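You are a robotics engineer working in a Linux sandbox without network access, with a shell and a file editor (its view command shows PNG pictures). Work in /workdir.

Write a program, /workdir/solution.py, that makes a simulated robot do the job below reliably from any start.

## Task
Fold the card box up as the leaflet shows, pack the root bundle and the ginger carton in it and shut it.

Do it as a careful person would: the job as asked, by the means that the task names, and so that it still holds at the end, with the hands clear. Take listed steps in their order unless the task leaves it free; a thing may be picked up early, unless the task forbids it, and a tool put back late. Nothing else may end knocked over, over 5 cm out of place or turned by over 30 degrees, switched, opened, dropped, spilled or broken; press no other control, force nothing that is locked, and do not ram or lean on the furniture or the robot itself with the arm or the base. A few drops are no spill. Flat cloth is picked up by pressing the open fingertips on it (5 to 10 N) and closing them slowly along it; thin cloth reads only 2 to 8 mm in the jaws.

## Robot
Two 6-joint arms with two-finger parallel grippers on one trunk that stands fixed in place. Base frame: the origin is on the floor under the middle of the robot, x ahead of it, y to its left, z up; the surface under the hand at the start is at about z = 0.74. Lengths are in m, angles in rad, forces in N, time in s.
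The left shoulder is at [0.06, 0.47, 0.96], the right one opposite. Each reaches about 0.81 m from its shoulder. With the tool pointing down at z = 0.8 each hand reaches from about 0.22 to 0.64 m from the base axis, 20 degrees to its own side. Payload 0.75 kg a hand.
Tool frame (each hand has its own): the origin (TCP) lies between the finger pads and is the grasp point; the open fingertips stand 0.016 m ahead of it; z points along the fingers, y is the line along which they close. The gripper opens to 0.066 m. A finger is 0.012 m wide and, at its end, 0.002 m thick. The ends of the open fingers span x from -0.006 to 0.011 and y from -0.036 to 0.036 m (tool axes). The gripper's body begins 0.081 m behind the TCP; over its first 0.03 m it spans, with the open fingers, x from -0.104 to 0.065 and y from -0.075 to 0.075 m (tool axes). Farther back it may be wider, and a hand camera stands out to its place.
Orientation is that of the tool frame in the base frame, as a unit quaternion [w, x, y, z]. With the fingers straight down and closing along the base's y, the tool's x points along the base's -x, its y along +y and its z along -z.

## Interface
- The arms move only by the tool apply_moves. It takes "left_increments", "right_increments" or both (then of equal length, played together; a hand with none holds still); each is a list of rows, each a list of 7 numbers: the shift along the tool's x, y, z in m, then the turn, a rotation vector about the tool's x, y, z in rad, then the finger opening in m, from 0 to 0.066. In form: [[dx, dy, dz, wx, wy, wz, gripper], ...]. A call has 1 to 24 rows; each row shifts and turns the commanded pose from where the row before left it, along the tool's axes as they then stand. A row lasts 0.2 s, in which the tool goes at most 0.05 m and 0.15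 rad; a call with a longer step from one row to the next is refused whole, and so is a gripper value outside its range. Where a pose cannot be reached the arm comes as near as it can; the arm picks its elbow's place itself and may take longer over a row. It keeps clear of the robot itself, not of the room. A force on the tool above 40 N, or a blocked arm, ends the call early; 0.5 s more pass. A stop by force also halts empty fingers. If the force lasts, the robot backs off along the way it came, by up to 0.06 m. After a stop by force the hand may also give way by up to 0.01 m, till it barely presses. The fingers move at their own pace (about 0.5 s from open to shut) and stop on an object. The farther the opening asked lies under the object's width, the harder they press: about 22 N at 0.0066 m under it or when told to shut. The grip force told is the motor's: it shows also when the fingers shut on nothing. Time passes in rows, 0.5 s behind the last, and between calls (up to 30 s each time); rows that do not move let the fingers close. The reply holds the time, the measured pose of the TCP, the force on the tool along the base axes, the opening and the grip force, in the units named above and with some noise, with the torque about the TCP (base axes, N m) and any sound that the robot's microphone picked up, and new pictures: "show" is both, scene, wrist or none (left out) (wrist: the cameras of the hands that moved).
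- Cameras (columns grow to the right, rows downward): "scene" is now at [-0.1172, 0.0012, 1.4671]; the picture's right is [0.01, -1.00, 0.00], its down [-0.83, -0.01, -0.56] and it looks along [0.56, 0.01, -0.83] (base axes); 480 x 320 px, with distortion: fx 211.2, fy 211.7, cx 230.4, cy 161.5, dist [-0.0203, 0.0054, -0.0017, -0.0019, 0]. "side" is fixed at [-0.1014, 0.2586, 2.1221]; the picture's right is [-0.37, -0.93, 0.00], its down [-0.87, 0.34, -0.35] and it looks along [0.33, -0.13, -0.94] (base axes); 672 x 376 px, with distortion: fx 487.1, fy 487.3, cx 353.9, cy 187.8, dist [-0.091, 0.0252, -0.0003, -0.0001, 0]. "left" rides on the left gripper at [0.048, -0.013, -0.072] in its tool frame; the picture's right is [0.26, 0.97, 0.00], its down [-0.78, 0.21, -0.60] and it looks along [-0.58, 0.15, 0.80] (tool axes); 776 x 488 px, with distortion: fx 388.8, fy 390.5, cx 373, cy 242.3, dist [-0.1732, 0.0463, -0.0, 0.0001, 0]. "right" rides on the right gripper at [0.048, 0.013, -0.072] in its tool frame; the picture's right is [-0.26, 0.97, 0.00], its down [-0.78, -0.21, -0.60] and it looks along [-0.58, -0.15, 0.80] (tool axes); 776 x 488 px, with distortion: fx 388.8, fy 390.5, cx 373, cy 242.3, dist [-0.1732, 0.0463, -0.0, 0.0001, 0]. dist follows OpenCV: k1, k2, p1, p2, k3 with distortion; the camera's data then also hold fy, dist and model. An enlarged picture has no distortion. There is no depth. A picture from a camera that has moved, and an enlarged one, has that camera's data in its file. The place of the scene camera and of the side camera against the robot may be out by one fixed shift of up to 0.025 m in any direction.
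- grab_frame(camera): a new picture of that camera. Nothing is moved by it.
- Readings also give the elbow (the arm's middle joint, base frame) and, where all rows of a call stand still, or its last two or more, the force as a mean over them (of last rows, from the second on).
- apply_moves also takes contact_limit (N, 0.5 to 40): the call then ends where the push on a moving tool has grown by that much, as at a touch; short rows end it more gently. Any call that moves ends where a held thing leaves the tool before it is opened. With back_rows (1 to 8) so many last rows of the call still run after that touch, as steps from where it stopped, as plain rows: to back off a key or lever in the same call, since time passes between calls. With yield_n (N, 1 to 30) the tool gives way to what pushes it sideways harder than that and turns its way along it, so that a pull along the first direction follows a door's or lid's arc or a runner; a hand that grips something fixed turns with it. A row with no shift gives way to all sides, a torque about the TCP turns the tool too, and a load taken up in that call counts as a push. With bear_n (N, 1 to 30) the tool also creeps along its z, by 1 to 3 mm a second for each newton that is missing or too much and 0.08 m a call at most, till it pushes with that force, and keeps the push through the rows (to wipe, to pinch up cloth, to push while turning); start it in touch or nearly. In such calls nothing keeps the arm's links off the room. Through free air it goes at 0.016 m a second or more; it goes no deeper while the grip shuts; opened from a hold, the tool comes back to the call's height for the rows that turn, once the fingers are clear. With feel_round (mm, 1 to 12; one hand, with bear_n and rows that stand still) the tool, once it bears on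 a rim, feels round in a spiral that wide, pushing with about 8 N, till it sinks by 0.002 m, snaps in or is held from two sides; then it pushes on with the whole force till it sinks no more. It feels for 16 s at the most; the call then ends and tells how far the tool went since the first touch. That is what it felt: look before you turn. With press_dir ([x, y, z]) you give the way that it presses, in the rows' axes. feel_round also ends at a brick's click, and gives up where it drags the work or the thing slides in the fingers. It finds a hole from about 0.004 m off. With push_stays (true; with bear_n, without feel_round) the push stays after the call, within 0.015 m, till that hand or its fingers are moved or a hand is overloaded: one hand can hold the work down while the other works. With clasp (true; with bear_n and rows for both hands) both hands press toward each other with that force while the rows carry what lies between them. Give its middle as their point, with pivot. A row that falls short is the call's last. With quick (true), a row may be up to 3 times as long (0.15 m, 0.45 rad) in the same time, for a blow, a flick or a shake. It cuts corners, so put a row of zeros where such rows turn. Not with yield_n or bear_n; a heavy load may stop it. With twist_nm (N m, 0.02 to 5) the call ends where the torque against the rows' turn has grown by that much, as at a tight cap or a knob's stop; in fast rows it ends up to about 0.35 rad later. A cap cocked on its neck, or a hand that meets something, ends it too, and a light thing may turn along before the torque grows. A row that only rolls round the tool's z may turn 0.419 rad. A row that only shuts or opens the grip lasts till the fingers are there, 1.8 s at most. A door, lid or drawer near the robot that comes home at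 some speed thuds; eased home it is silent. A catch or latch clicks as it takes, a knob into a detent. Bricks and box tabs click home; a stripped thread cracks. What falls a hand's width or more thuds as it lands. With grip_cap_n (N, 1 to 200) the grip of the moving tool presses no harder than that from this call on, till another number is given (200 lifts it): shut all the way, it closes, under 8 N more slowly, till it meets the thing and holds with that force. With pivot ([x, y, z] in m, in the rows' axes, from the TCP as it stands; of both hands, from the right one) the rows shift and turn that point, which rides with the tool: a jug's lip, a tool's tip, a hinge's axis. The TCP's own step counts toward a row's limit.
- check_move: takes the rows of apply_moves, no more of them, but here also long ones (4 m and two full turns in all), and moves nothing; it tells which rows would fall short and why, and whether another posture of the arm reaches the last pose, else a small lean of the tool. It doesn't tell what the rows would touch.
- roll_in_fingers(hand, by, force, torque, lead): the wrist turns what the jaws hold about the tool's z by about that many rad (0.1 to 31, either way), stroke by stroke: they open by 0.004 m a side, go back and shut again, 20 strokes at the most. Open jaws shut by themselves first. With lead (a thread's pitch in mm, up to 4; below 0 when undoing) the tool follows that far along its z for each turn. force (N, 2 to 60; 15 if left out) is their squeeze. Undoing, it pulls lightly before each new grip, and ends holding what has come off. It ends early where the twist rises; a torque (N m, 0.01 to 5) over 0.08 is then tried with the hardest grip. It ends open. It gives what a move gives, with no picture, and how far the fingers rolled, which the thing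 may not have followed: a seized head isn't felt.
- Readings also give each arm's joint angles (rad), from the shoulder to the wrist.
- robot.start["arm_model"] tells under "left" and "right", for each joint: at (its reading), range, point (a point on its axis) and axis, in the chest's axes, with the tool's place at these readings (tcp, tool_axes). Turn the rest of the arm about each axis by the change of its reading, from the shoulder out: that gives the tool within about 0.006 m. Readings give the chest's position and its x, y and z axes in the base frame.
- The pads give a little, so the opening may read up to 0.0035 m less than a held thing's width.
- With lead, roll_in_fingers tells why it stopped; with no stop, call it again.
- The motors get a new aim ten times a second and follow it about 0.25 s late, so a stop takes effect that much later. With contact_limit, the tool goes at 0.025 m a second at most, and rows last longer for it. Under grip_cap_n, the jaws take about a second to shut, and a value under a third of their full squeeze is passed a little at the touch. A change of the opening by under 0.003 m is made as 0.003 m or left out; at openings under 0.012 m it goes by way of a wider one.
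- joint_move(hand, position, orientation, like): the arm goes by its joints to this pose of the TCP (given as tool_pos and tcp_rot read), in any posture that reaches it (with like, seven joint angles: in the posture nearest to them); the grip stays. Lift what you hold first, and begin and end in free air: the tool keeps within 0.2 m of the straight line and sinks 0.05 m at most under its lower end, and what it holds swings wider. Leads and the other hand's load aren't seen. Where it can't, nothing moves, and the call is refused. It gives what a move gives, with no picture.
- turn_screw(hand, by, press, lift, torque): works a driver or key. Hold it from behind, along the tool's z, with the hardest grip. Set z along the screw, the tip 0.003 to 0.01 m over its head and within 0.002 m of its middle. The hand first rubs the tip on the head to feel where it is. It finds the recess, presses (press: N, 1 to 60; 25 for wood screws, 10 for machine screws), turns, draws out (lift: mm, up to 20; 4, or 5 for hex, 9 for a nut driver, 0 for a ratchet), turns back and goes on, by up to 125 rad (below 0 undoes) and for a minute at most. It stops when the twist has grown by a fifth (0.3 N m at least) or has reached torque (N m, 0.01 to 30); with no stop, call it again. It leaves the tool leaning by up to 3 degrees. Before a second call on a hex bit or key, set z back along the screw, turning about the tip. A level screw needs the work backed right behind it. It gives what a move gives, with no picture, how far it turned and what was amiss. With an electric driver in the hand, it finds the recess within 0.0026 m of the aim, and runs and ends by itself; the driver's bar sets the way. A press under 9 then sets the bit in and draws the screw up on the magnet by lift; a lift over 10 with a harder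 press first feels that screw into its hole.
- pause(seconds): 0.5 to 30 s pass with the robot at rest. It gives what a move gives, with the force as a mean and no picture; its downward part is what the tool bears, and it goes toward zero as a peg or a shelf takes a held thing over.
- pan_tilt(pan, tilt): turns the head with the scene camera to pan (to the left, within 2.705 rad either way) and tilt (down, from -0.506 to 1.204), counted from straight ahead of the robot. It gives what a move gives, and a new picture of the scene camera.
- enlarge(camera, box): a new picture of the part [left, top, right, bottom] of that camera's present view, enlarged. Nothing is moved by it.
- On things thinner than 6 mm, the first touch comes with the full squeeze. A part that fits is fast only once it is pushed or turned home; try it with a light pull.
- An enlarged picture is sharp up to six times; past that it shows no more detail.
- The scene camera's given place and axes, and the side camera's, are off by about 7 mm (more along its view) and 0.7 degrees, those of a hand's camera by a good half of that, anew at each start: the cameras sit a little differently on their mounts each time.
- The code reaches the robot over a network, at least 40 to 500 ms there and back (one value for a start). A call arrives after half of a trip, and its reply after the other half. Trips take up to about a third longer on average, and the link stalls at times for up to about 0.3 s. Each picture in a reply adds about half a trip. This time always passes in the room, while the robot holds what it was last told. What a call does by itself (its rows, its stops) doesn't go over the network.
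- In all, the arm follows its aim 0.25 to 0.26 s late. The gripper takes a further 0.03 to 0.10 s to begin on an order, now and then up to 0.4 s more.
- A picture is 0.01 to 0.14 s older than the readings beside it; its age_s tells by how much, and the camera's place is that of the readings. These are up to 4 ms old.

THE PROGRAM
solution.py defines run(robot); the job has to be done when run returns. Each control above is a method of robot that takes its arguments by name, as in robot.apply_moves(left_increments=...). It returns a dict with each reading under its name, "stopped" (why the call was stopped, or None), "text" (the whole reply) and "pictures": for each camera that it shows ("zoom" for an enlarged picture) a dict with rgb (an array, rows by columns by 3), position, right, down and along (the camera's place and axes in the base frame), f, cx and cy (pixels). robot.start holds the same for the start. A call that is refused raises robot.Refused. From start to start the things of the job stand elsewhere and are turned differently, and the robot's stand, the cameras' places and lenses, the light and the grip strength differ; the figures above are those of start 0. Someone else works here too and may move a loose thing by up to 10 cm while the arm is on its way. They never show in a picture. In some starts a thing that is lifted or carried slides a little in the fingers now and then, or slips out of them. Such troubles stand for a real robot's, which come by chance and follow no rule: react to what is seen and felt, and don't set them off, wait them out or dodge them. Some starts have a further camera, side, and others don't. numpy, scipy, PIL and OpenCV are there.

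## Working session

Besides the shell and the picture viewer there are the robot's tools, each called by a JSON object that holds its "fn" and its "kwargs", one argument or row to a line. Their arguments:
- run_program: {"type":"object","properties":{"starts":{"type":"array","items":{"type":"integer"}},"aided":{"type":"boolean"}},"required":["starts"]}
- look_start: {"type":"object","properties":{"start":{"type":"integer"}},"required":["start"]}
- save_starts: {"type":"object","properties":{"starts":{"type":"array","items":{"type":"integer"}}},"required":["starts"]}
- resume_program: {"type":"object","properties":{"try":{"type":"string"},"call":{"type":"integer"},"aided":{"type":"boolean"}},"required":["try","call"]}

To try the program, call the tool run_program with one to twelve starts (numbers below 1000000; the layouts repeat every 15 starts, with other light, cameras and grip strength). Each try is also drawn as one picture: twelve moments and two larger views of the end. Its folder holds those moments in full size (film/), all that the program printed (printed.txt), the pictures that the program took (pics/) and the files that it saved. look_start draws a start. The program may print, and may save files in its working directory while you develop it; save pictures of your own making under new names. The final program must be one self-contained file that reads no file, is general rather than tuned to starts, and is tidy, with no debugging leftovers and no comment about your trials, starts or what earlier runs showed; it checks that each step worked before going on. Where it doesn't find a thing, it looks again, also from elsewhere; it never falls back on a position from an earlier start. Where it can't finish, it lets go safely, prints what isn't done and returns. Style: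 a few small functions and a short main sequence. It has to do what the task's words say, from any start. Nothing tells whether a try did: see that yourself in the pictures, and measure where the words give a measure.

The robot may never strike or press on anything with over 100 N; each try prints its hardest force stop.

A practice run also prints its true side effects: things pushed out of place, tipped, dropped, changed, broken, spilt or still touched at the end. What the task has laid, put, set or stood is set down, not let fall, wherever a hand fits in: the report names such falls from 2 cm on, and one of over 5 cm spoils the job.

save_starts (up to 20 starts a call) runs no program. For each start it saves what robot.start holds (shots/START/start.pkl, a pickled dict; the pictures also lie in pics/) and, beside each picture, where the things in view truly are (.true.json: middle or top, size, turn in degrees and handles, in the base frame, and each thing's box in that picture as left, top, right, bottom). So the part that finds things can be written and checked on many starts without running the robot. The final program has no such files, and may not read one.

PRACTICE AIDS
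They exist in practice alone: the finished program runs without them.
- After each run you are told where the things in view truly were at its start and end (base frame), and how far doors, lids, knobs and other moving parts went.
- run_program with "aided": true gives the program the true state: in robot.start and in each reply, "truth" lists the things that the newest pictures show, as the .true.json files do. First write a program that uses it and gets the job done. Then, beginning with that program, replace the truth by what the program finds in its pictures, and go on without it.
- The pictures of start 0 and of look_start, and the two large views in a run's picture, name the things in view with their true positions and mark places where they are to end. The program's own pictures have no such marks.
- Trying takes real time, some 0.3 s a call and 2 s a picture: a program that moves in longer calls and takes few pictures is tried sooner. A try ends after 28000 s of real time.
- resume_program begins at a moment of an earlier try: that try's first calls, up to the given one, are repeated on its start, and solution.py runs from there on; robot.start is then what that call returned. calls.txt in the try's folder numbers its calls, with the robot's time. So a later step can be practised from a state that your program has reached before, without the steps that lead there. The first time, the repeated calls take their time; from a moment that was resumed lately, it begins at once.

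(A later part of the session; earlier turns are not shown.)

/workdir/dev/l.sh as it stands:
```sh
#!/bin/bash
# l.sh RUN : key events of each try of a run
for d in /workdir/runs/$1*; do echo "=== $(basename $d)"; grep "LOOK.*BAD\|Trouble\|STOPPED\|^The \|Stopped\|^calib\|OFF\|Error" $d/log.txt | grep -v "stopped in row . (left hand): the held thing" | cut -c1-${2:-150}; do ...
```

```bash
cd /workdir; dev/l.sh 051; cat dev/a_base.py dev/b_rig.py
```

```text
=== 051_start15
calibration 8 [1.1 1.  0.9 0.4 1.5 0.7 0.8 0.7 0.5 1.4 0.7 0.9 1.3 0.5 0.7 0.8] #41  
OFF [-3.8119 -2.5732  0.    ] -0.6676240439686275
Trouble: the item is not in the right hand
The box is folded, packed and shut.
=== 051_start17
calibration 7 [0.7 0.7 0.5 0.4 0.5 0.7 0.8 1.  0.6 1.1 0.8 0.8 0.8 0.5 1. ] #39  
OFF [-1.2809  2.6849  0.    ] 0.7640846758592132
The box is folded, packed and shut.
=== 051_start19
calibration 7 [1.1 0.8 1.6 1.4 0.5 1.7 0.7 0.9 0.9 2.5 0.9 0.8 1.1 2.6 1.6] #39  
OFF [1.5067 6.071  0.    ] 0.6625412334009152
Trouble: the item is not in the left hand
LOOK #486 bring BAD [0.429 0.002 1.536] [ 0.4 -0.9  1.6] 
The box is folded, packed and shut.
=== 051_start20
calibration 8 [0.6 0.4 0.8 0.7 0.8 0.7 1.5 1.5 0.9 0.7 0.6 0.6 1.5 1.1 0.7 0.9] #42  
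OFF [-1.3339 -2.2391  0.    ] 0.03513700463671958
LOOK #464 survey BAD [ 0.44  -0.001  1.588] [-0.5 -0.4 -0.6] back=90(89) lid=62(61) wing+=87(88) wing-=87(93)
The box is folded, packed and shut.
=== 051_start21
calibration 8 [0.8 0.8 0.7 0.6 1.5 0.5 1.  1.5 1.1 0.9 0.8 0.5 0.9 0.9 0.5 0.7] #41  
OFF [-2.565   1.1986  0.    ] 0.29328212937456544
The box is folded, packed and shut.
=== 051_start22
calibration 7 [0.8 1.4 0.7 0.4 0.9 1.  1.8 0.6 0.6 1.1 0.6 0.9 1.  0.5 1.3] #39  
OFF [ 5.6286 -1.9873  0.    ] 0.07172549078815865
The side- stands at only 4 degrees.
Trouble: the item is not in the right hand
The box is folded, packed and shut.
=== 051_start24
calibration 7 [1.  1.9 1.4 1.  0.8 0.8 0.8 0.5 0.7 0.8 1.  1.2 0.8 0.6 1. ] #39  
OFF [2.0426 1.734  0.    ] -0.06726094196729891
LOOK #464 survey BAD [ 0.436 -0.001  1.536] [-1.5  1.3  0.7] back=90(88) lid=62(62) wing+=87(93) wing-=87(88)
The box is folded, packed and shut.
=== 051_start25
calibration 7 [0.9 1.6 0.3 1.7 0.6 1.  1.6 1.7 1.9 1.2 1.3 1.  0.4 1.1 0.9] #41  
OFF [-0.1692  1.0315  0.    ] 0.5701372908307062
LOOK #480 survey BAD [0.44  0.    1.571] [0.1 0.4 0.3] back=90(91) lid=62(61) wing+=88(89) wing-=87(95)
The box is folded, packed and shut.
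=== 051_start26
calibration 8 [0.5 1.2 0.8 0.5 1.1 0.6 1.1 0.8 0.9 1.1 0.6 0.5 1.  1.3 1.  0.8] #41  
OFF [2.4428 2.28   0.    ] -0.04861844143343647
Trouble: the item is not in the right hand
LOOK #492 survey BAD [ 0.442 -0.001  1.588] [ 0.4 -0.2  0.2] back=90(88) lid=61(61) wing+=87(89) wing-=86(93)
The box is folded, packed and shut.
=== 051_start28
calibration 7 [1.  1.1 0.5 0.8 1.1 1.3 0.9 1.2 0.4 0.7 1.2 0.8 0.7 1.5 1.1] #41  
OFF [5.8067 1.7112 0.    ] 0.6140310922489076
The box is folded, packed and shut.
=== 051_start29
calibration 8 [0.8 1.1 0.9 1.  2.4 1.  1.1 1.1 1.6 1.4 0.8 1.1 0.9 1.3 0.8 0.7] #41  
OFF [ 5.8726 -1.2955  0.    ] 0.031433511782509575
Trouble: the item is not in the left hand
The box is folded, packed and shut.
=== 051_start38
calibration 7 [4.  1.3 1.8 1.7 1.2 1.2 1.7 1.2 1.4 0.8 0.7 1.6 2.5 0.9] #37  
OFF [-3.2318 -1.242   0.    ] -0.1727326653561908
LOOK #464 survey BAD [ 0.445 -0.002  1.588] [ 0.3 -0.2 -0.3] lid=93(83)
The box is folded, packed and shut.
import contextlib
import itertools

import numpy as np
import cv2
from scipy import ndimage
from scipy.optimize import least_squares
from scipy.spatial.transform import Rotation

HANDS = ("left", "right")
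SIDE = {"left": 1.0, "right": -1.0}
TABLE = 0.74
CARD = 0.003
UP = np.array([0.0, 0.0, 1.0])


class Failed(Exception):
    """A step of the job could not be completed."""


class Slipped(Failed):
    """The robot felt a held thing give way between the fingers."""


# ---------------------------------------------------------------- geometry

def vec(*values):
    return np.array(values, float)


def unit(v):
    return v / np.linalg.norm(v, axis=-1, keepdims=True)


def turn(rotvec):
    return cv2.Rodrigues(np.asarray(rotvec, float))[0]


def rotvec(R):
    return Rotation.from_matrix(R).as_rotvec()


def about(axis, angle):
    c, s = np.cos(angle), np.sin(angle)
    if axis == 0:
        return np.array([[1, 0, 0], [0, c, -s], [0, s, c]])
    if axis == 1:
        return np.array([[c, 0, s], [0, 1, 0], [-s, 0, c]])
    return np.array([[c, -s, 0], [s, c, 0], [0, 0, 1]])


def wrap(angle):
    return (angle + np.pi) % (2 * np.pi) - np.pi


def attitude(heading, tilt, roll):
    """Tool axes: fingers tilted from straight down towards a heading, then rolled (degrees)."""
    heading, tilt, roll = np.radians([heading, tilt, roll])
    return about(2, heading) @ about(1, -tilt) @ about(2, roll) @ np.diag([-1.0, 1.0, -1.0])


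# ---------------------------------------------------------------- arm kinematics

UPPER_ARM, UPPER_BEND, FOREARM, WRIST_TO_TCP, TIP = 0.3059, 0.1961, 0.3, 0.1997, 0.016
TOOL_AT_ZERO = np.array([[0.0, 0, 1], [0, 1, 0], [-1, 0, 0]])
JOINT_RANGE = np.array([[-3.05, 3.05], [-1.81, 1.22], [0.04, 3.1], [-3.05, 3.05], [-1.83, 2.19], [-3.05, 3.05]])


def shoulder(hand):
    return vec(0.06, 0.47 * SIDE[hand], 0.96)


def chain(hand, q):
    """Elbow, wrist, TCP, tool axes and joint axes for six joint angles."""
    s = SIDE[hand]
    waist = about(2, -s * q[0])
    elbow = shoulder(hand) + waist @ vec(np.sin(q[1] + UPPER_BEND), 0, np.cos(q[1] + UPPER_BEND)) * UPPER_ARM
    fore = waist @ about(1, q[1] + q[2] - np.pi / 2) @ about(0, -s * q[3])
    wrist = elbow + fore[:, 0] * FOREARM
    R = fore @ about(1, q[4]) @ about(0, -s * q[5]) @ TOOL_AT_ZERO
    axes = np.array([-s * UP, waist[:, 1], waist[:, 1], -s * fore[:, 0], fore[:, 1], -s * R[:, 2]])
    return elbow, wrist, wrist + R[:, 2] * WRIST_TO_TCP, R, axes


def forward(hand, q):
    return chain(hand, q)[2:4]


def jacobian(hand, q):
    elbow, wrist, tcp, R, axes = chain(hand, q)
    points = np.array([shoulder(hand), shoulder(hand), elbow, wrist, wrist, wrist])
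    return np.cross(axes, tcp + R[:, 2] * TIP - points).T


def inverse(hand, p, R, near=None):
    """Joint angles for a TCP pose, in the posture nearest to `near`; None where it is out of reach."""
    s = SIDE[hand]
    d = p - R[:, 2] * WRIST_TO_TCP - shoulder(hand)
    azimuth, out, span = np.arctan2(d[1], d[0]), np.hypot(d[0], d[1]), np.linalg.norm(d)
    if not 0.1 < span < UPPER_ARM + FOREARM - 0.002:
        return None
    lean = np.arctan2(out, d[2]) - np.arccos((UPPER_ARM ** 2 + span ** 2 - FOREARM ** 2) / (2 * UPPER_ARM * span))
    pitch = np.arctan2(UPPER_ARM * np.cos(lean) - d[2], out - UPPER_ARM * np.sin(lean))
    M = (about(2, azimuth) @ about(1, pitch)).T @ R @ TOOL_AT_ZERO.T
    bend = np.arccos(np.clip(M[0, 0], -1, 1))
    roll, spin = np.arctan2(M[1, 0], -M[2, 0]), np.arctan2(M[0, 1], M[0, 2])
    arm = [-s * azimuth, lean - UPPER_BEND, pitch + np.pi / 2 - lean + UPPER_BEND]
    postures = [vec(*arm, wrap(flip - s * roll), sign * bend, wrap(flip - s * spin))
                for flip, sign in ((0, 1), (np.pi, -1))]
    if near is None:
        return postures[0]
    return min(postures, key=lambda q: np.abs(q - near)[3:].sum())


def in_range(q, margin=0.0):
    return q is not None and bool(np.all(q > JOINT_RANGE[:, 0] + margin) and np.all(q < JOINT_RANGE[:, 1] - margin))


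# ---------------------------------------------------------------- motion

OPEN = 0.066
PLAY_MIDDLE = vec(-0.0005, 0.0225, 0.005, 0.0, 0.0, 0.0)
PLAY_HALF = vec(0.003, 0.0175, 0.0075, 0.003, 0.004, 0.003)
JOINT_STIFFNESS = vec(150, 190, 350, 50, 100, 10)
SAG = 0.004                 # how far a hand sinks when a stop makes its measured pose the commanded one
WORK_MIDDLE = vec(0.35, 0.0, 0.8)


def true_tcp(hand, q, errors):
    """The TCP's true pose at these joint readings."""
    p, R = forward(hand, q + errors[:6])
    tilt = turn([*errors[15:], 0])
    return tilt @ (p - WORK_MIDDLE) + WORK_MIDDLE + errors[6:9], tilt @ R


class Arm:
    """One arm: its calibration, its readings and the pose that it was last told."""

    def __init__(self, hand, reply):
        self.hand = hand
        self.errors = np.zeros(17)      # joint offsets, base shift, camera shift, camera turn, base tilt
        self.read(reply)
        self.told = forward(hand, self.q)
        self.sense = np.zeros(6)        # the way that each joint last ran
        self.grip = self.width
        self.aim = self.pose()
        self.push = np.zeros(3)
        self.halted = True              # whether the pose that it was last told is only a guess

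    def read(self, reply):
        w, x, y, z = reply[self.hand + "_tcp_rot"]
        joints = np.array(reply[self.hand + "_joint angles"])[[0, 1, 3, 4, 5, 6]]
        fine = inverse(self.hand, np.array(reply[self.hand + "_tool_pos"]),
                       Rotation.from_quat([x, y, z, w]).as_matrix(), joints)
        self.q = fine if fine is not None and np.abs(fine - joints).max() < 0.02 else joints
        self.width = reply[self.hand + "_gripper_width"]
        self.force = np.array(reply[self.hand + "_ft_force"])

    def pose(self):
        """Where the middle between the fingertips truly is, and the tool's axes."""
        p, R = true_tcp(self.hand, self.q, self.errors)
        return p + R[:, 2] * TIP, R

    def lower(self, by):
        """Have the next moves run so much lower, till the arm next goes by its joints."""
        self.told, self.halted = (self.told[0] + UP * by, self.told[1]), True

    def joints(self, tip, R, near=None):
        """The joint readings at which the fingertips truly have this pose."""
        near = None if near is None else near + self.errors[:6]
        back = turn([*self.errors[15:], 0]).T
        p = back @ (tip - R[:, 2] * TIP - self.errors[6:9] - WORK_MIDDLE) + WORK_MIDDLE
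        q = inverse(self.hand, p, back @ R, near)
        return q - self.errors[:6] if in_range(q) else None

    def commands(self, path):
        """Poses to command so that the tips follow a path, allowing for the play in the joints."""
        last, result = self.q, []
        for tip, R, grip, push in path:
            q = self.joints(tip, R, last)
            if q is None:
                raise Failed("the %s hand cannot reach %s" % (self.hand, np.round(tip, 3)))
            self.sense = np.clip(self.sense + (q - last) / 0.0015, -1, 1)
            load = jacobian(self.hand, q).T @ push / JOINT_STIFFNESS
            result.append((*forward(self.hand, q - PLAY_MIDDLE + PLAY_HALF * self.sense + load), grip))
            last = q
        return result

    def swing(self, tip, R, grip):
        """A straight path on which the hand turns the way that its joints allow; empty where there is none."""
        start, end = self.joints(*self.aim, self.q), self.joints(tip, R)
        if start is None or end is None:
            return []
        n = int(max(np.linalg.norm(tip - self.aim[0]) / 0.04, np.linalg.norm(rotvec(R.T @ self.aim[1])) / 0.12,
                    np.abs(end - start)[3:].max() / 0.2)) + 1
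        path, q = [], start
        for t in np.arange(1, n + 1) / n:
            pose = self.aim[0] + (tip - self.aim[0]) * t, true_tcp(self.hand, start + (end - start) * t, self.errors)[1]
            last, q = q, self.joints(*pose, q)
            if not in_range(q, 0.03) or np.abs(q - last).max() > 0.5 or q[4] < 0.15:
                return []
            path.append((*pose, grip, np.zeros(3)))
        return path

    def line(self, tip, R=None, grip=None, push=(0, 0, 0), step=0.02, rows=1, start=None):
        """A straight path from the last aim."""
        tip0, R0, _, push0 = start or (*self.aim, self.grip, self.push)
        R = R0 if R is None else R
        grip = (start[2] if start else self.grip) if grip is None else grip
        w = rotvec(R0.T @ R)
        n = int(max(rows, np.ceil(np.linalg.norm(tip - tip0) / step), np.ceil(np.linalg.norm(w) / 0.11)))
        return [(tip0 + (tip - tip0) * t, R0 @ turn(w * t), grip, push0 + (np.array(push) - push0) * t)
                for t in np.arange(1, n + 1) / n]


def increments(start, poses, parts):
    """Rows for apply_moves; the step to each pose is cut into so many parts."""
    (p, R), rows = start, []
    for (p1, R1, grip), n in zip(poses, parts):
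        shift, w = (p1 - p) / n, rotvec(R.T @ R1) / n
        for i in range(n):
            rows.append([*map(float, (R @ turn(w * i)).T @ shift), *map(float, w), float(np.clip(grip, 0, OPEN))])
        p, R = p1, R1
    return rows


def parts_needed(start, poses):
    poses = [start] + poses
    return [int(max(np.linalg.norm(b[0] - a[0]) / 0.048, np.linalg.norm(rotvec(a[1].T @ b[1])) / 0.145)) + 1
            for a, b in zip(poses, poses[1:])]


class Rig:
    """Both arms, moved by the true places of their fingertips."""

    def __init__(self, robot):
        self.robot = robot
        self.reply = robot.start
        self.arms = {hand: Arm(hand, robot.start) for hand in HANDS}
        self.scene = None       # the head camera, once it is known where it is
        self.clicks = 0

    def __getitem__(self, hand):
        return self.arms[hand]

    def call(self, control, **arguments):
        try:
            self.reply = getattr(self.robot, control)(**arguments)
        except self.robot.Refused as refusal:
            raise Failed(str(refusal)) from refusal
        if "left_tool_pos" in self.reply:
            for arm in self.arms.values():
                arm.read(self.reply)
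        self.clicks += sum(line.count("click") for line in self.reply["text"].splitlines() if "heard" in line)
        return self.reply

    def jump(self, hand, tip, R, near=None):
        """Go through free air by the joints."""
        arm = self[hand]
        q = arm.joints(np.array(tip), R, near)
        if q is None:
            raise Failed("the %s hand cannot reach %s" % (hand, np.round(tip, 3)))
        p, told = forward(hand, q - PLAY_MIDDLE)
        x, y, z, w = Rotation.from_matrix(told).as_quat()
        self.call("joint_move", hand=hand, position=p.tolist(), orientation=[w, x, y, z],
                  like=np.insert(q, 2, 0.0).tolist())
        arm.told, arm.aim, arm.push = (p, told), (np.array(tip, float), R), np.zeros(3)
        arm.sense, arm.halted = np.clip((q - arm.q) / PLAY_HALF, -1, 1), False

    def follow(self, paths, **options):
        """Play a path for one hand or both. A stop ends it, and sets both hands' aims to where they are."""
        n = max(map(len, paths.values()))
        paths = {hand: path + path[-1:] * (n - len(path)) for hand, path in paths.items()}
        poses = {hand: self[hand].commands(path) for hand, path in paths.items()}
        parts = np.max([parts_needed(self[hand].told, poses[hand]) for hand in paths], axis=0)
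        rows = {hand: increments(self[hand].told, poses[hand], parts) for hand in paths}
        for hand, path in paths.items():
            arm = self[hand]
            arm.told, arm.aim, arm.grip, arm.push = poses[hand][-1][:2], path[-1][:2], path[-1][2], path[-1][3]
        for first in range(0, parts.sum(), 24):
            chunk = {hand + "_increments": rows[hand][first:first + 24] for hand in paths}
            if self.call("apply_moves", **chunk, **options)["stopped"]:
                for hand, arm in self.arms.items():
                    arm.told, arm.aim, arm.push, arm.halted = forward(hand, arm.q), arm.pose(), np.zeros(3), True
                raise (Slipped if "held thing" in self.reply["stopped"] else Failed)(self.reply["stopped"])

    def move(self, hand, tip, R=None, **how):
        self.follow({hand: self[hand].line(np.array(tip, float), R, **how)})

    def travel(self, hand, tip, R, grip=None):
        """Go through free air, in a straight line where the arm can."""
        arm = self[hand]
        tip, grip = np.array(tip, float), arm.grip if grip is None else grip
        changed, path = grip != arm.grip, [] if arm.halted else arm.swing(tip, R, grip)
        if path:
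            self.follow({hand: path})
        if not path or np.linalg.norm(arm.pose()[0] - tip) > 0.006:
            self.jump(hand, tip, R)
        if changed and abs(arm.width - grip) > 0.003:
            self.set_grip(hand, grip)

    def set_grip(self, hand, grip, rows=1, **options):
        self[hand].grip = grip
        self.call("apply_moves", **{hand + "_increments": [[0.0] * 6 + [float(grip)]] * rows}, **options)


def come_down(rig, hand, tip, R, grip, box=None):
    """Come over a place, set the fingers and sink to it; a box that is given is first seen to be still there."""
    rig.travel(hand, vec(tip[0], tip[1], max(TABLE + 0.085, tip[2] + 0.02)), R, grip)
    if box:
        confirm(rig, box)
    rig.move(hand, tip, grip=grip, step=0.015)


def go_up(rig, hand, height=0.09):
    tip = rig[hand].aim[0]
    rig.move(hand, vec(tip[0], tip[1], max(tip[2], TABLE + height)), step=0.015)


def wait(rig, seconds):
    rig.call("pause", seconds=float(np.clip(seconds, 0.5, 30)))


def park(rig, hands=HANDS):
    """Take the hands out of the head camera's view."""
    if not any(attempt(rig, go_aside, hands) for _ in range(3)):
        raise Failed("the hands cannot get clear")


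def go_aside(rig, hands):
    """Go up, out to the side and then to the resting place."""
    places, upright = {hand: vec(0.27, 0.5 * SIDE[hand], 1.02) for hand in hands}, attitude(0, 0, 0)
    paths = {}
    for hand in hands:
        arm = rig[hand]
        x, y, z = arm.aim[0]
        if z < TABLE + 0.2 and y * SIDE[hand] < 0.24:
            paths[hand] = arm.line(vec(x, y, max(z, TABLE + 0.1)), step=0.015)
            paths[hand] += arm.line(vec(min(x, 0.36), 0.25 * SIDE[hand], max(z, TABLE + 0.15)), step=0.04, start=paths[hand][-1])
        elif z < TABLE + 0.1:
            paths[hand] = arm.line(vec(x, y, TABLE + 0.1), step=0.015)
    if paths:
        rig.follow(paths)
    away = [hand for hand in hands if np.linalg.norm(rig[hand].pose()[0] - places[hand]) > 0.03]
    paths = {hand: rig[hand].swing(places[hand], upright, rig[hand].grip) for hand in away if not rig[hand].halted}
    if any(paths.values()):
        rig.follow({hand: path for hand, path in paths.items() if path})
    for hand in away:
        if np.linalg.norm(rig[hand].pose()[0] - places[hand]) > 0.03:
            rig.jump(hand, places[hand], upright)


def withdraw(rig):
    """Let go of whatever the fingers hold or press on, and draw them out backwards."""
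    for hand in HANDS:
        arm = rig[hand]
        with contextlib.suppress(Failed):
            rig.set_grip(hand, min(arm.width + 0.012, OPEN), grip_cap_n=200)
            tip, R = arm.pose()
            if tip[2] < TABLE + 0.2:
                rig.move(hand, tip - R[:, 2] * 0.04, R, step=0.01)


def attempt(rig, action, *arguments):
    """Try something once; if it goes wrong, get the hands free."""
    try:
        action(rig, *arguments)
        return True
    except Failed as trouble:
        print("Trouble:", trouble)
        withdraw(rig)
        return False
```

```bash
cd /workdir; cat dev/c_vis.py dev/d_box.py
```

```text
# ---------------------------------------------------------------- cameras

class View:
    """A picture with its camera's pose and lens."""

    def __init__(self, picture, position=None, axes=None):
        self.picture = picture
        self.rgb = picture["rgb"]
        self.position = np.array(picture["position"]) if position is None else position
        self.axes = np.stack([picture[k] for k in ("right", "down", "along")], 1) if axes is None else axes
        self.focal = vec(picture["f"], picture.get("fy", picture["f"]))
        self.centre = vec(picture["cx"], picture["cy"])
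        self.dist = np.array(picture.get("dist", np.zeros(5)), float)
        self.scale = self.focal[0] / np.linalg.norm(self.position - WORK_MIDDLE) / 1000       # pixels to a millimetre

    def moved(self, x):
        return View(self.picture, self.position + x[:3], turn(x[3:6]) @ self.axes)

    def project(self, points):
        d = (points - self.position) @ self.axes
        x, y = np.clip(d[..., :2] / np.maximum(d[..., 2:], 1e-3), -2, 2).T
        k1, k2, p1, p2, k3 = self.dist
        r2 = x * x + y * y
        gain = 1 + r2 * (k1 + r2 * (k2 + r2 * k3))
        bent = np.stack([x * gain + 2 * p1 * x * y + p2 * (r2 + 2 * x * x),
                         y * gain + 2 * p2 * x * y + p1 * (r2 + 2 * y * y)]).T
        return bent * self.focal + self.centre

    def on_plane(self, pixels, z):
        K = np.array([[self.focal[0], 0, self.centre[0]], [0, self.focal[1], self.centre[1]], [0, 0, 1]])
        flat = cv2.undistortPointsIter(np.array(pixels, float).reshape(-1, 1, 2), K, self.dist, None, None,
                                       (cv2.TERM_CRITERIA_COUNT, 30, 0)).reshape(-1, 2)
        rays = np.c_[flat, np.ones(len(flat))] @ self.axes.T
        return self.position + rays * (z - self.position[2]) / rays[:, 2:]

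    def card_or_table(self):
        """+1 where the picture shows brown card, -1 where it shows the blue table, else 0."""
        rgb = cv2.GaussianBlur(self.rgb.astype(np.float32), (0, 0), 0.8)
        r, g, b = rgb.transpose(2, 0, 1)
        warm = (r - b) / (r + g + b + 30)
        brown = (warm > 0.05) & (r > 1.02 * g) & (r > 45)
        card = np.percentile(np.append(warm[brown], 0.1), 60)
        return np.float32(brown & (warm > 0.55 * card)) - ((warm < -0.035) & (b > 45))

    def things_and_labels(self):
        """From -1 for the table to +1 for whatever lies on it (0 for the dark arms), and the mask of white labels."""
        r, g, b = self.rgb.astype(np.float32).transpose(2, 0, 1)
        blue = np.median(np.append(b[self.card_or_table() < 0], 140))
        things = np.clip(((r - 0.6 * b) / blue - 0.45) / 0.15, -1, 1) * (np.maximum(r, b) > 0.5 * blue)
        return np.float32(things), np.float32((b > 1.1 * blue) & (r > 0.95 * b))

    def card_level(self):
        rgb = self.rgb.astype(np.float32)
        return cv2.GaussianBlur(rgb[..., 0] - 0.6 * rgb[..., 2], (0, 0), 0.7)


def sample(image, pixels):
    return ndimage.map_coordinates(image, [pixels[..., 1], pixels[..., 0]], order=1)


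# ---------------------------------------------------------------- the flat blank

HALF_OUTLINE = [
    (0, -178.3), (24, -178.3), (26, -181.4), (58, -181.4), (60, -178.3), (71.1, -178.3), (74.1, -131.3),
    (74.1, -126.2), (78, -126.2), (78, -82), (76.5, -74.4), (80.1, -74.4), (80.1, -134), (113, -134), (123, -114),
    (123, -74.4), (124.6, -74.4), (124.6, 74.4), (122.8, 74.4), (122.8, 108.7), (112.8, 128.8), (79.8, 128.8),
    (79.8, 74.4), (76.7, 74.4), (76.7, 125.8), (73.2, 125.8), (73.2, 131.5), (80, 133), (88, 138), (96, 147),
    (104, 159), (112.3, 175), (112.3, 245.7), (73.2, 260.9), (73.2, 268.5), (67.3, 268.5), (55.8, 307.5), (0, 307.5)]
OUTLINE = np.array(HALF_OUTLINE + [(-x, y) for x, y in HALF_OUTLINE[-2:0:-1]]) / 1000
SLOTS = [np.array([(s * 24, -72.6), (s * 24, -68.2), (s * 60, -68.2), (s * 60, -72.6)][::s]) / 1000 for s in (1, -1)]


def edge_points(polygons, step=0.004):
    """Points along the edges of flat polygons, and the outward normals there."""
    points, normals = [], []
    for polygon in polygons:
        for a, b in zip(polygon, np.roll(polygon, -1, 0)):
            length = np.linalg.norm(b - a)
            if length >= 0.008:
                d = (b - a) / length
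                for t in np.linspace(0.002, length - 0.002, int((length - 0.004) / step) + 2)[1:-1]:
                    points.append([*(a + d * t), 0.0])
                    normals.append([d[1], -d[0], 0.0])
    return np.array(points), np.array(normals)


EDGE, EDGE_NORMAL = edge_points([OUTLINE] + SLOTS)
EDGE_IS_OUTER = np.array([cv2.pointPolygonTest(np.float32(OUTLINE * 1000), tuple(p[:2] * 1000), True) < -6
                          for p in EDGE + EDGE_NORMAL * 0.01])


def placed(pose, points, z=TABLE):
    """Points of the box's own frame in the base frame, for a box pose (x, y, yaw)."""
    return np.asarray(points) @ about(2, pose[2]).T + vec(pose[0], pose[1], z)


def nearest_edges(level, pixels, outward, reach, usable=None):
    """Where the card's level drops most steeply along each outward line, and whether that is a clear edge."""
    steps = np.arange(-reach - 1, reach + 1.01, 0.5)
    lines = pixels[:, None] + outward[:, None] * steps[:, None]
    profile = sample(level, lines)
    drop = profile[:, :-2] - profile[:, 2:]
    k, i = np.clip(drop.argmax(1), 1, drop.shape[1] - 2), np.arange(len(pixels))
    a, b, c = drop[i, k - 1], drop[i, k], drop[i, k + 1]
    offset = steps[k + 1] + 0.5 * np.clip(0.5 * (a - c) / np.minimum(a - 2 * b + c, -1e-6), -1, 1)
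    return pixels + outward * offset[:, None], (b > 7) & (usable is None or sample(usable, lines).min(1) > 0.99)


def fit_outline(view, projector, x, spread, usable, coarse=True):
    """Fit parameters x, by which projector(x, points) draws the flat blank, to its outline in a picture."""
    start, colours, level = x.copy(), view.card_or_table() * usable, view.card_level()
    rim, out = EDGE[EDGE_IS_OUTER][::2], EDGE_NORMAL[EDGE_IS_OUTER][::2]
    for width in (0.012, 0.005) if coarse else ():
        blurred = cv2.GaussianBlur(colours, (0, 0), max(1000 * width * min(view.scale * 0.7, 1), 1))
        probes, sign = np.r_[rim - out * width, rim + out * width], np.repeat([1, -1], len(rim))
        x = least_squares(lambda x: np.r_[1 - sample(blurred, projector(x, probes)) * sign, (x - start) / spread],
                          x, x_scale=spread, max_nfev=30).x
    for reach in (8, 4, 2.5):
        pixels = projector(x, EDGE)
        along = unit(projector(x, EDGE + np.cross(EDGE_NORMAL, UP) * 0.001) - pixels + 1e-9)
        outward = np.c_[along[:, 1], -along[:, 0]]
        outward *= np.sign(((projector(x, EDGE + EDGE_NORMAL * 0.001) - pixels) * outward).sum(1))[:, None]
        found, good = nearest_edges(level, pixels, outward, reach, usable)
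        good &= EDGE_IS_OUTER | (reach < 5)
        fit = least_squares(lambda x: np.r_[((projector(x, EDGE[good]) - found[good]) * outward[good]).sum(1),
                                            0.3 * (x - start) / spread],
                            x, loss="cauchy", f_scale=reach / 4, x_scale=spread)
        x = fit.x
    return x, int((np.abs(fit.fun[:-len(x)]) < 0.8).sum()), fit.jac


def not_fingers(view):
    """Mask of a hand camera's picture without the dark fingers."""
    dark = np.uint8(cv2.GaussianBlur(view.rgb, (0, 0), 1.5).max(2) < 55)
    return 1 - np.float32(cv2.dilate(cv2.morphologyEx(dark, cv2.MORPH_OPEN, np.ones((11, 11))), np.ones((9, 9))))


def locate_camera(view, pose, usable, search=0.0):
    """Find a camera's true pose from the blank that it sees."""
    def projector(x, points):
        return view.moved(x).project(placed(pose, points, TABLE + CARD))

    x = np.zeros(6)
    if search:
        blurred = cv2.GaussianBlur(view.card_or_table() * usable, (0, 0), 12)
        rim, out = EDGE[EDGE_IS_OUTER][::2], EDGE_NORMAL[EDGE_IS_OUTER][::2]
        probes, sign = np.r_[rim - out * 0.012, rim + out * 0.012], np.repeat([1, -1], len(rim))
        swings = np.arange(-search, search + 0.01, 0.03)
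        guesses = [np.r_[0, 0, 0, view.axes @ vec(a, b, c)] for a in swings for b in swings for c in (-0.06, 0, 0.06)]
        x = max(guesses, key=lambda x: sample(blurred, projector(x, probes)) @ sign)
    x, count, weight = fit_outline(view, projector, x, np.repeat([0.02, 0.1], 3), usable)
    return view.moved(x), count, np.linalg.cholesky(weight.T @ weight).T


# ---------------------------------------------------------------- calibration

ERROR_SPREAD = np.r_[np.radians([1.0, 1.0, 1.0, 2.0, 2.0, 3.0]), [0.006] * 3, [0.005] * 3, np.radians([0.5] * 5)]


def camera_mount(hand):
    """A hand camera's nominal place and axes in the tool frame."""
    s = SIDE[hand]
    right = unit(vec(0.2559 * s, 0.9667, 0))
    along = unit(vec(-0.597 * right[1], 0.597 * right[0], 0.8024))
    return vec(0.0482, -0.0129 * s, -0.072), np.stack([right, np.cross(along, right), along], 1)


def camera_pose(hand, q, errors):
    p, R = true_tcp(hand, q, errors)
    place, axes = camera_mount(hand)
    return p + R @ (place + errors[9:12]), R @ turn(errors[12:15]) @ axes


def hand_view(rig, hand):
    """A new picture of a hand's camera with its calibrated pose, and the joint readings that belong to it."""
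    view = View(rig.call("grab_frame", camera=hand)["pictures"][hand])
    place, axes = camera_mount(hand)
    R = Rotation.from_matrix(view.axes @ axes.T).as_matrix()
    q = inverse(hand, view.position - R @ place, R, rig[hand].q)
    q = rig[hand].q if q is None else q
    return View(view.picture, *camera_pose(hand, q, rig[hand].errors)), q


def solve_errors(rig, sights, pose):
    """Fit both arms' errors and the blank's pose to the camera poses found from the blank."""
    spread = np.r_[0.03, 0.03, 0.05, ERROR_SPREAD, ERROR_SPREAD]

    def misfit(x):
        errors, yaw = dict(zip(HANDS, x[3:].reshape(2, -1))), about(2, x[2])
        out = [np.r_[x[:3] - pose, x[3:]] / spread]
        for hand, q, position, axes, weight in sights:
            p, R = camera_pose(hand, q, errors[hand])
            out.append(weight @ np.r_[yaw.T @ (p - vec(x[0], x[1], 0)) - position, rotvec(yaw.T @ R @ axes.T)])
        return np.concatenate(out)

    fit = least_squares(misfit, np.r_[pose, rig["left"].errors, rig["right"].errors], x_scale=spread, loss="soft_l1",
                        f_scale=2.0, max_nfev=15)
    rig["left"].errors, rig["right"].errors = fit.x[3:].reshape(2, -1)
    return fit.x[:3], np.abs(fit.fun[len(spread):]).reshape(-1, 6).max(1)


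def sight(rig, hand, pose):
    """One calibration picture: joint readings, and the camera's pose in the blank's frame with its weight."""
    view, q = hand_view(rig, hand)
    view, count, weight = locate_camera(view, pose, not_fingers(view), search=0.12)
    if count < 90:
        return None
    back = about(2, -pose[2])
    rotate = np.kron(np.eye(2), back)
    cover = rotate @ np.linalg.inv(weight.T @ weight) @ rotate.T * 0.25 + np.diag(np.repeat([3e-4, 1e-3], 3) ** 2)
    return (hand, q, back @ (view.position - vec(pose[0], pose[1], 0)), back @ view.axes,
            np.linalg.cholesky(np.linalg.inv(cover)).T)


def look_pose(arm, target, heading, tilt, roll, distance):
    """A hand pose from which its camera looks at a target past the open fingers."""
    R = attitude(heading, tilt, roll)
    place, axes = camera_mount(arm.hand)
    return target - R @ axes @ unit(vec(0, -0.15, 1)) * distance + R @ (vec(0, 0, TIP) - place), R


CALIBRATION_LOOKS = [(50, 5, 0), (55, 5, 90), (60, 30, 160), (95, 40, 90), (10, 35, 100), (10, 30, -80), (60, 0, -100),
                     (100, 25, -60)]


def tour(rig, hand, pose):
    """Take a hand round the blank, and stop at each place from which its camera is to look."""
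    s, arm = SIDE[hand], rig[hand]
    target = placed(pose, vec(0, 0.04, 0))
    target[:2] = np.clip(target[:2], [0.36, -0.1], [0.45, 0.1])
    for heading, tilt, roll in CALIBRATION_LOOKS:
        tip, R = look_pose(arm, target, -s * heading, tilt, s * roll, 0.27)
        tip[:] = np.clip(tip[0], 0.27, 0.45), tip[1], max(tip[2], 0.86)
        for aside in np.arange(0, 0.3, 0.015):
            q = arm.joints(tip + vec(0, s * aside, 0), R)
            if in_range(q, 0.1) and q[2] > 0.7:
                with contextlib.suppress(Failed):
                    rig.jump(hand, tip + vec(0, s * aside, 0), R)
                    yield
                break
    park(rig, [hand])


def calibrate(rig, box):
    """Find where the hands and the cameras truly are, with the flat blank as the measure."""
    for _ in range(3):
        find_blank(rig, box)
        sights, misses, pose = [], [], box.pose
        for hand in HANDS:
            rig[hand].errors = np.zeros(17)
            for _ in tour(rig, hand, pose):
                seen = sight(rig, hand, pose)
                if seen:
                    sights.append(seen)
                    pose, misses = solve_errors(rig, sights, pose)
        good = min(sum(seen[0] == hand and miss < 6 for seen, miss in zip(sights, misses)) for hand in HANDS)
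        note(rig, "calibration %s %s" % (good, np.round(misses, 1)))
        if good >= 4 and attempt(rig, confirm, box):
            R = about(2, pose[2] - box.pose[2])
            position = R @ (rig.scene.position - vec(*box.pose[:2], 0)) + vec(*pose[:2], 0)
            rig.scene, box.pose = View(rig.scene.picture, position, R @ rig.scene.axes), pose
            return
    raise Failed("the hands' cameras do not get a steady view of the blank")


# ---------------------------------------------------------------- the folding box

def both_ways(half):
    return half + [(-x, y) for x, y in half[::-1]]


def mirrored(panels):
    """The panels of the +X half together with their mirror images."""
    result = {}
    for s, sign in ((1, "+"), (-1, "-")):
        for name, (parent, (x, y), (dx, dy), corners) in panels.items():
            result[name + sign] = (parent + sign * (parent in panels), (s * x, y), (s * dx, dy),
                                   [(s * x, y) for x, y in corners[::s]])
    return result


# name: parent, a point of the crease, the way from the crease into the panel, outline (mm, in the flat blank)
PANELS = {
    "base": (None, None, None, both_ways([(76.6, -76.7), (76.6, 76.7)])),
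    "front": ("base", (0, -76.7), (0, -1), both_ways([(78, -124.7), (78, -82), (76.6, -76.7)])),
    "top": ("front", (0, -124.7), (0, -1), both_ways([(74.1, -131.3), (74.1, -124.7)])),
    "inner": ("top", (0, -131.3), (0, -1), both_ways([(24, -178.3), (26, -181.4), (58, -181.4), (60, -178.3),
                                                     (71.1, -178.3), (74.1, -131.3)])),
    "back": ("base", (0, 76.7), (0, 1), both_ways([(76.7, 76.7), (76.7, 124.7)])),
    "lid": ("back", (0, 124.7), (0, 1), both_ways([(72, 124.7), (72, 267.8)])),
    "flap": ("lid", (0, 267.8), (0, 1), both_ways([(67.3, 267.8), (55.8, 307.5)])),
    **mirrored({
        "side": ("base", (76.6, 0), (1, 0), [(76.6, -73.2), (124.6, -73.2), (124.6, 73.2), (76.6, 73.2)]),
        "front ear": ("side", (100, -73.2), (0, -1), [(80.1, -134), (113, -134), (123, -114), (123, -73.2), (80.1, -73.2)]),
        "back ear": ("side", (100, 73.2), (0, 1), [(79.8, 73.2), (122.8, 73.2), (122.8, 108.7), (112.8, 128.8), (79.8, 128.8)]),
        "wing": ("lid", (72, 210), (1, 0), [(72, 131.5), (80, 133), (88, 138), (96, 147), (104, 159), (112.3, 175),
                                            (112.3, 245.7), (72, 260.9)])})}


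LOCKED = {"front": 90, "top": 82, "inner": 98, **{panel + s: 89.6 for panel in ("side", "front ear") for s in "+-"}}


class Box:
    """The box's pose on the table and the angles of its creases (degrees)."""

    def __init__(self, pose, angles=None):
        self.pose = np.array(pose, float)
        self.angles = dict(angles or dict.fromkeys(PANELS, 0.0))

    def bent(self, angles):
        return Box(self.pose, {**self.angles, **angles})

    def loose(self):
        """The creases that have been folded and that nothing holds at a set angle."""
        held = LOCKED if LOCKED.items() <= self.angles.items() else ()
        return [panel for panel, angle in self.angles.items() if angle != 0 and panel not in held]

    def frame(self, panel):
        """Rotation and shift that take a panel from the flat blank to where it is."""
        parent, crease, out, _ = PANELS[panel]
        if parent is None:
            return about(2, self.pose[2]), vec(self.pose[0], self.pose[1], TABLE + CARD / 2)
        R, p = self.frame(parent)
        fold, crease = turn(vec(out[1], -out[0], 0) * np.radians(self.angles[panel])), vec(*crease, 0) / 1000
        return R @ fold, p + R @ (crease - fold @ crease)

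    def at(self, x, y, z=0.0, panel="base"):
        """A point of a panel, given in mm in the flat blank, with z counted from the middle of the card."""
        R, p = self.frame(panel)
        return R @ vec(x, y, z) / 1000 + p

    def solids(self):
        """The corners of each panel."""
        return [np.array([(x, y, z) for x, y in PANELS[panel][3] for z in (-1.5, 1.5)]) / 1000 @ R.T + p
                for panel, (R, p) in zip(PANELS, map(self.frame, PANELS))]

    def crease(self, panel):
        """A point of a panel's crease, the parent's outward direction and normal, and the crease's axis."""
        parent, point, out, _ = PANELS[panel]
        R = self.frame(parent)[0]
        out = R @ vec(*out, 0)
        return self.at(*point, 0, parent), out, R[:, 2], np.cross(out, R[:, 2])
```

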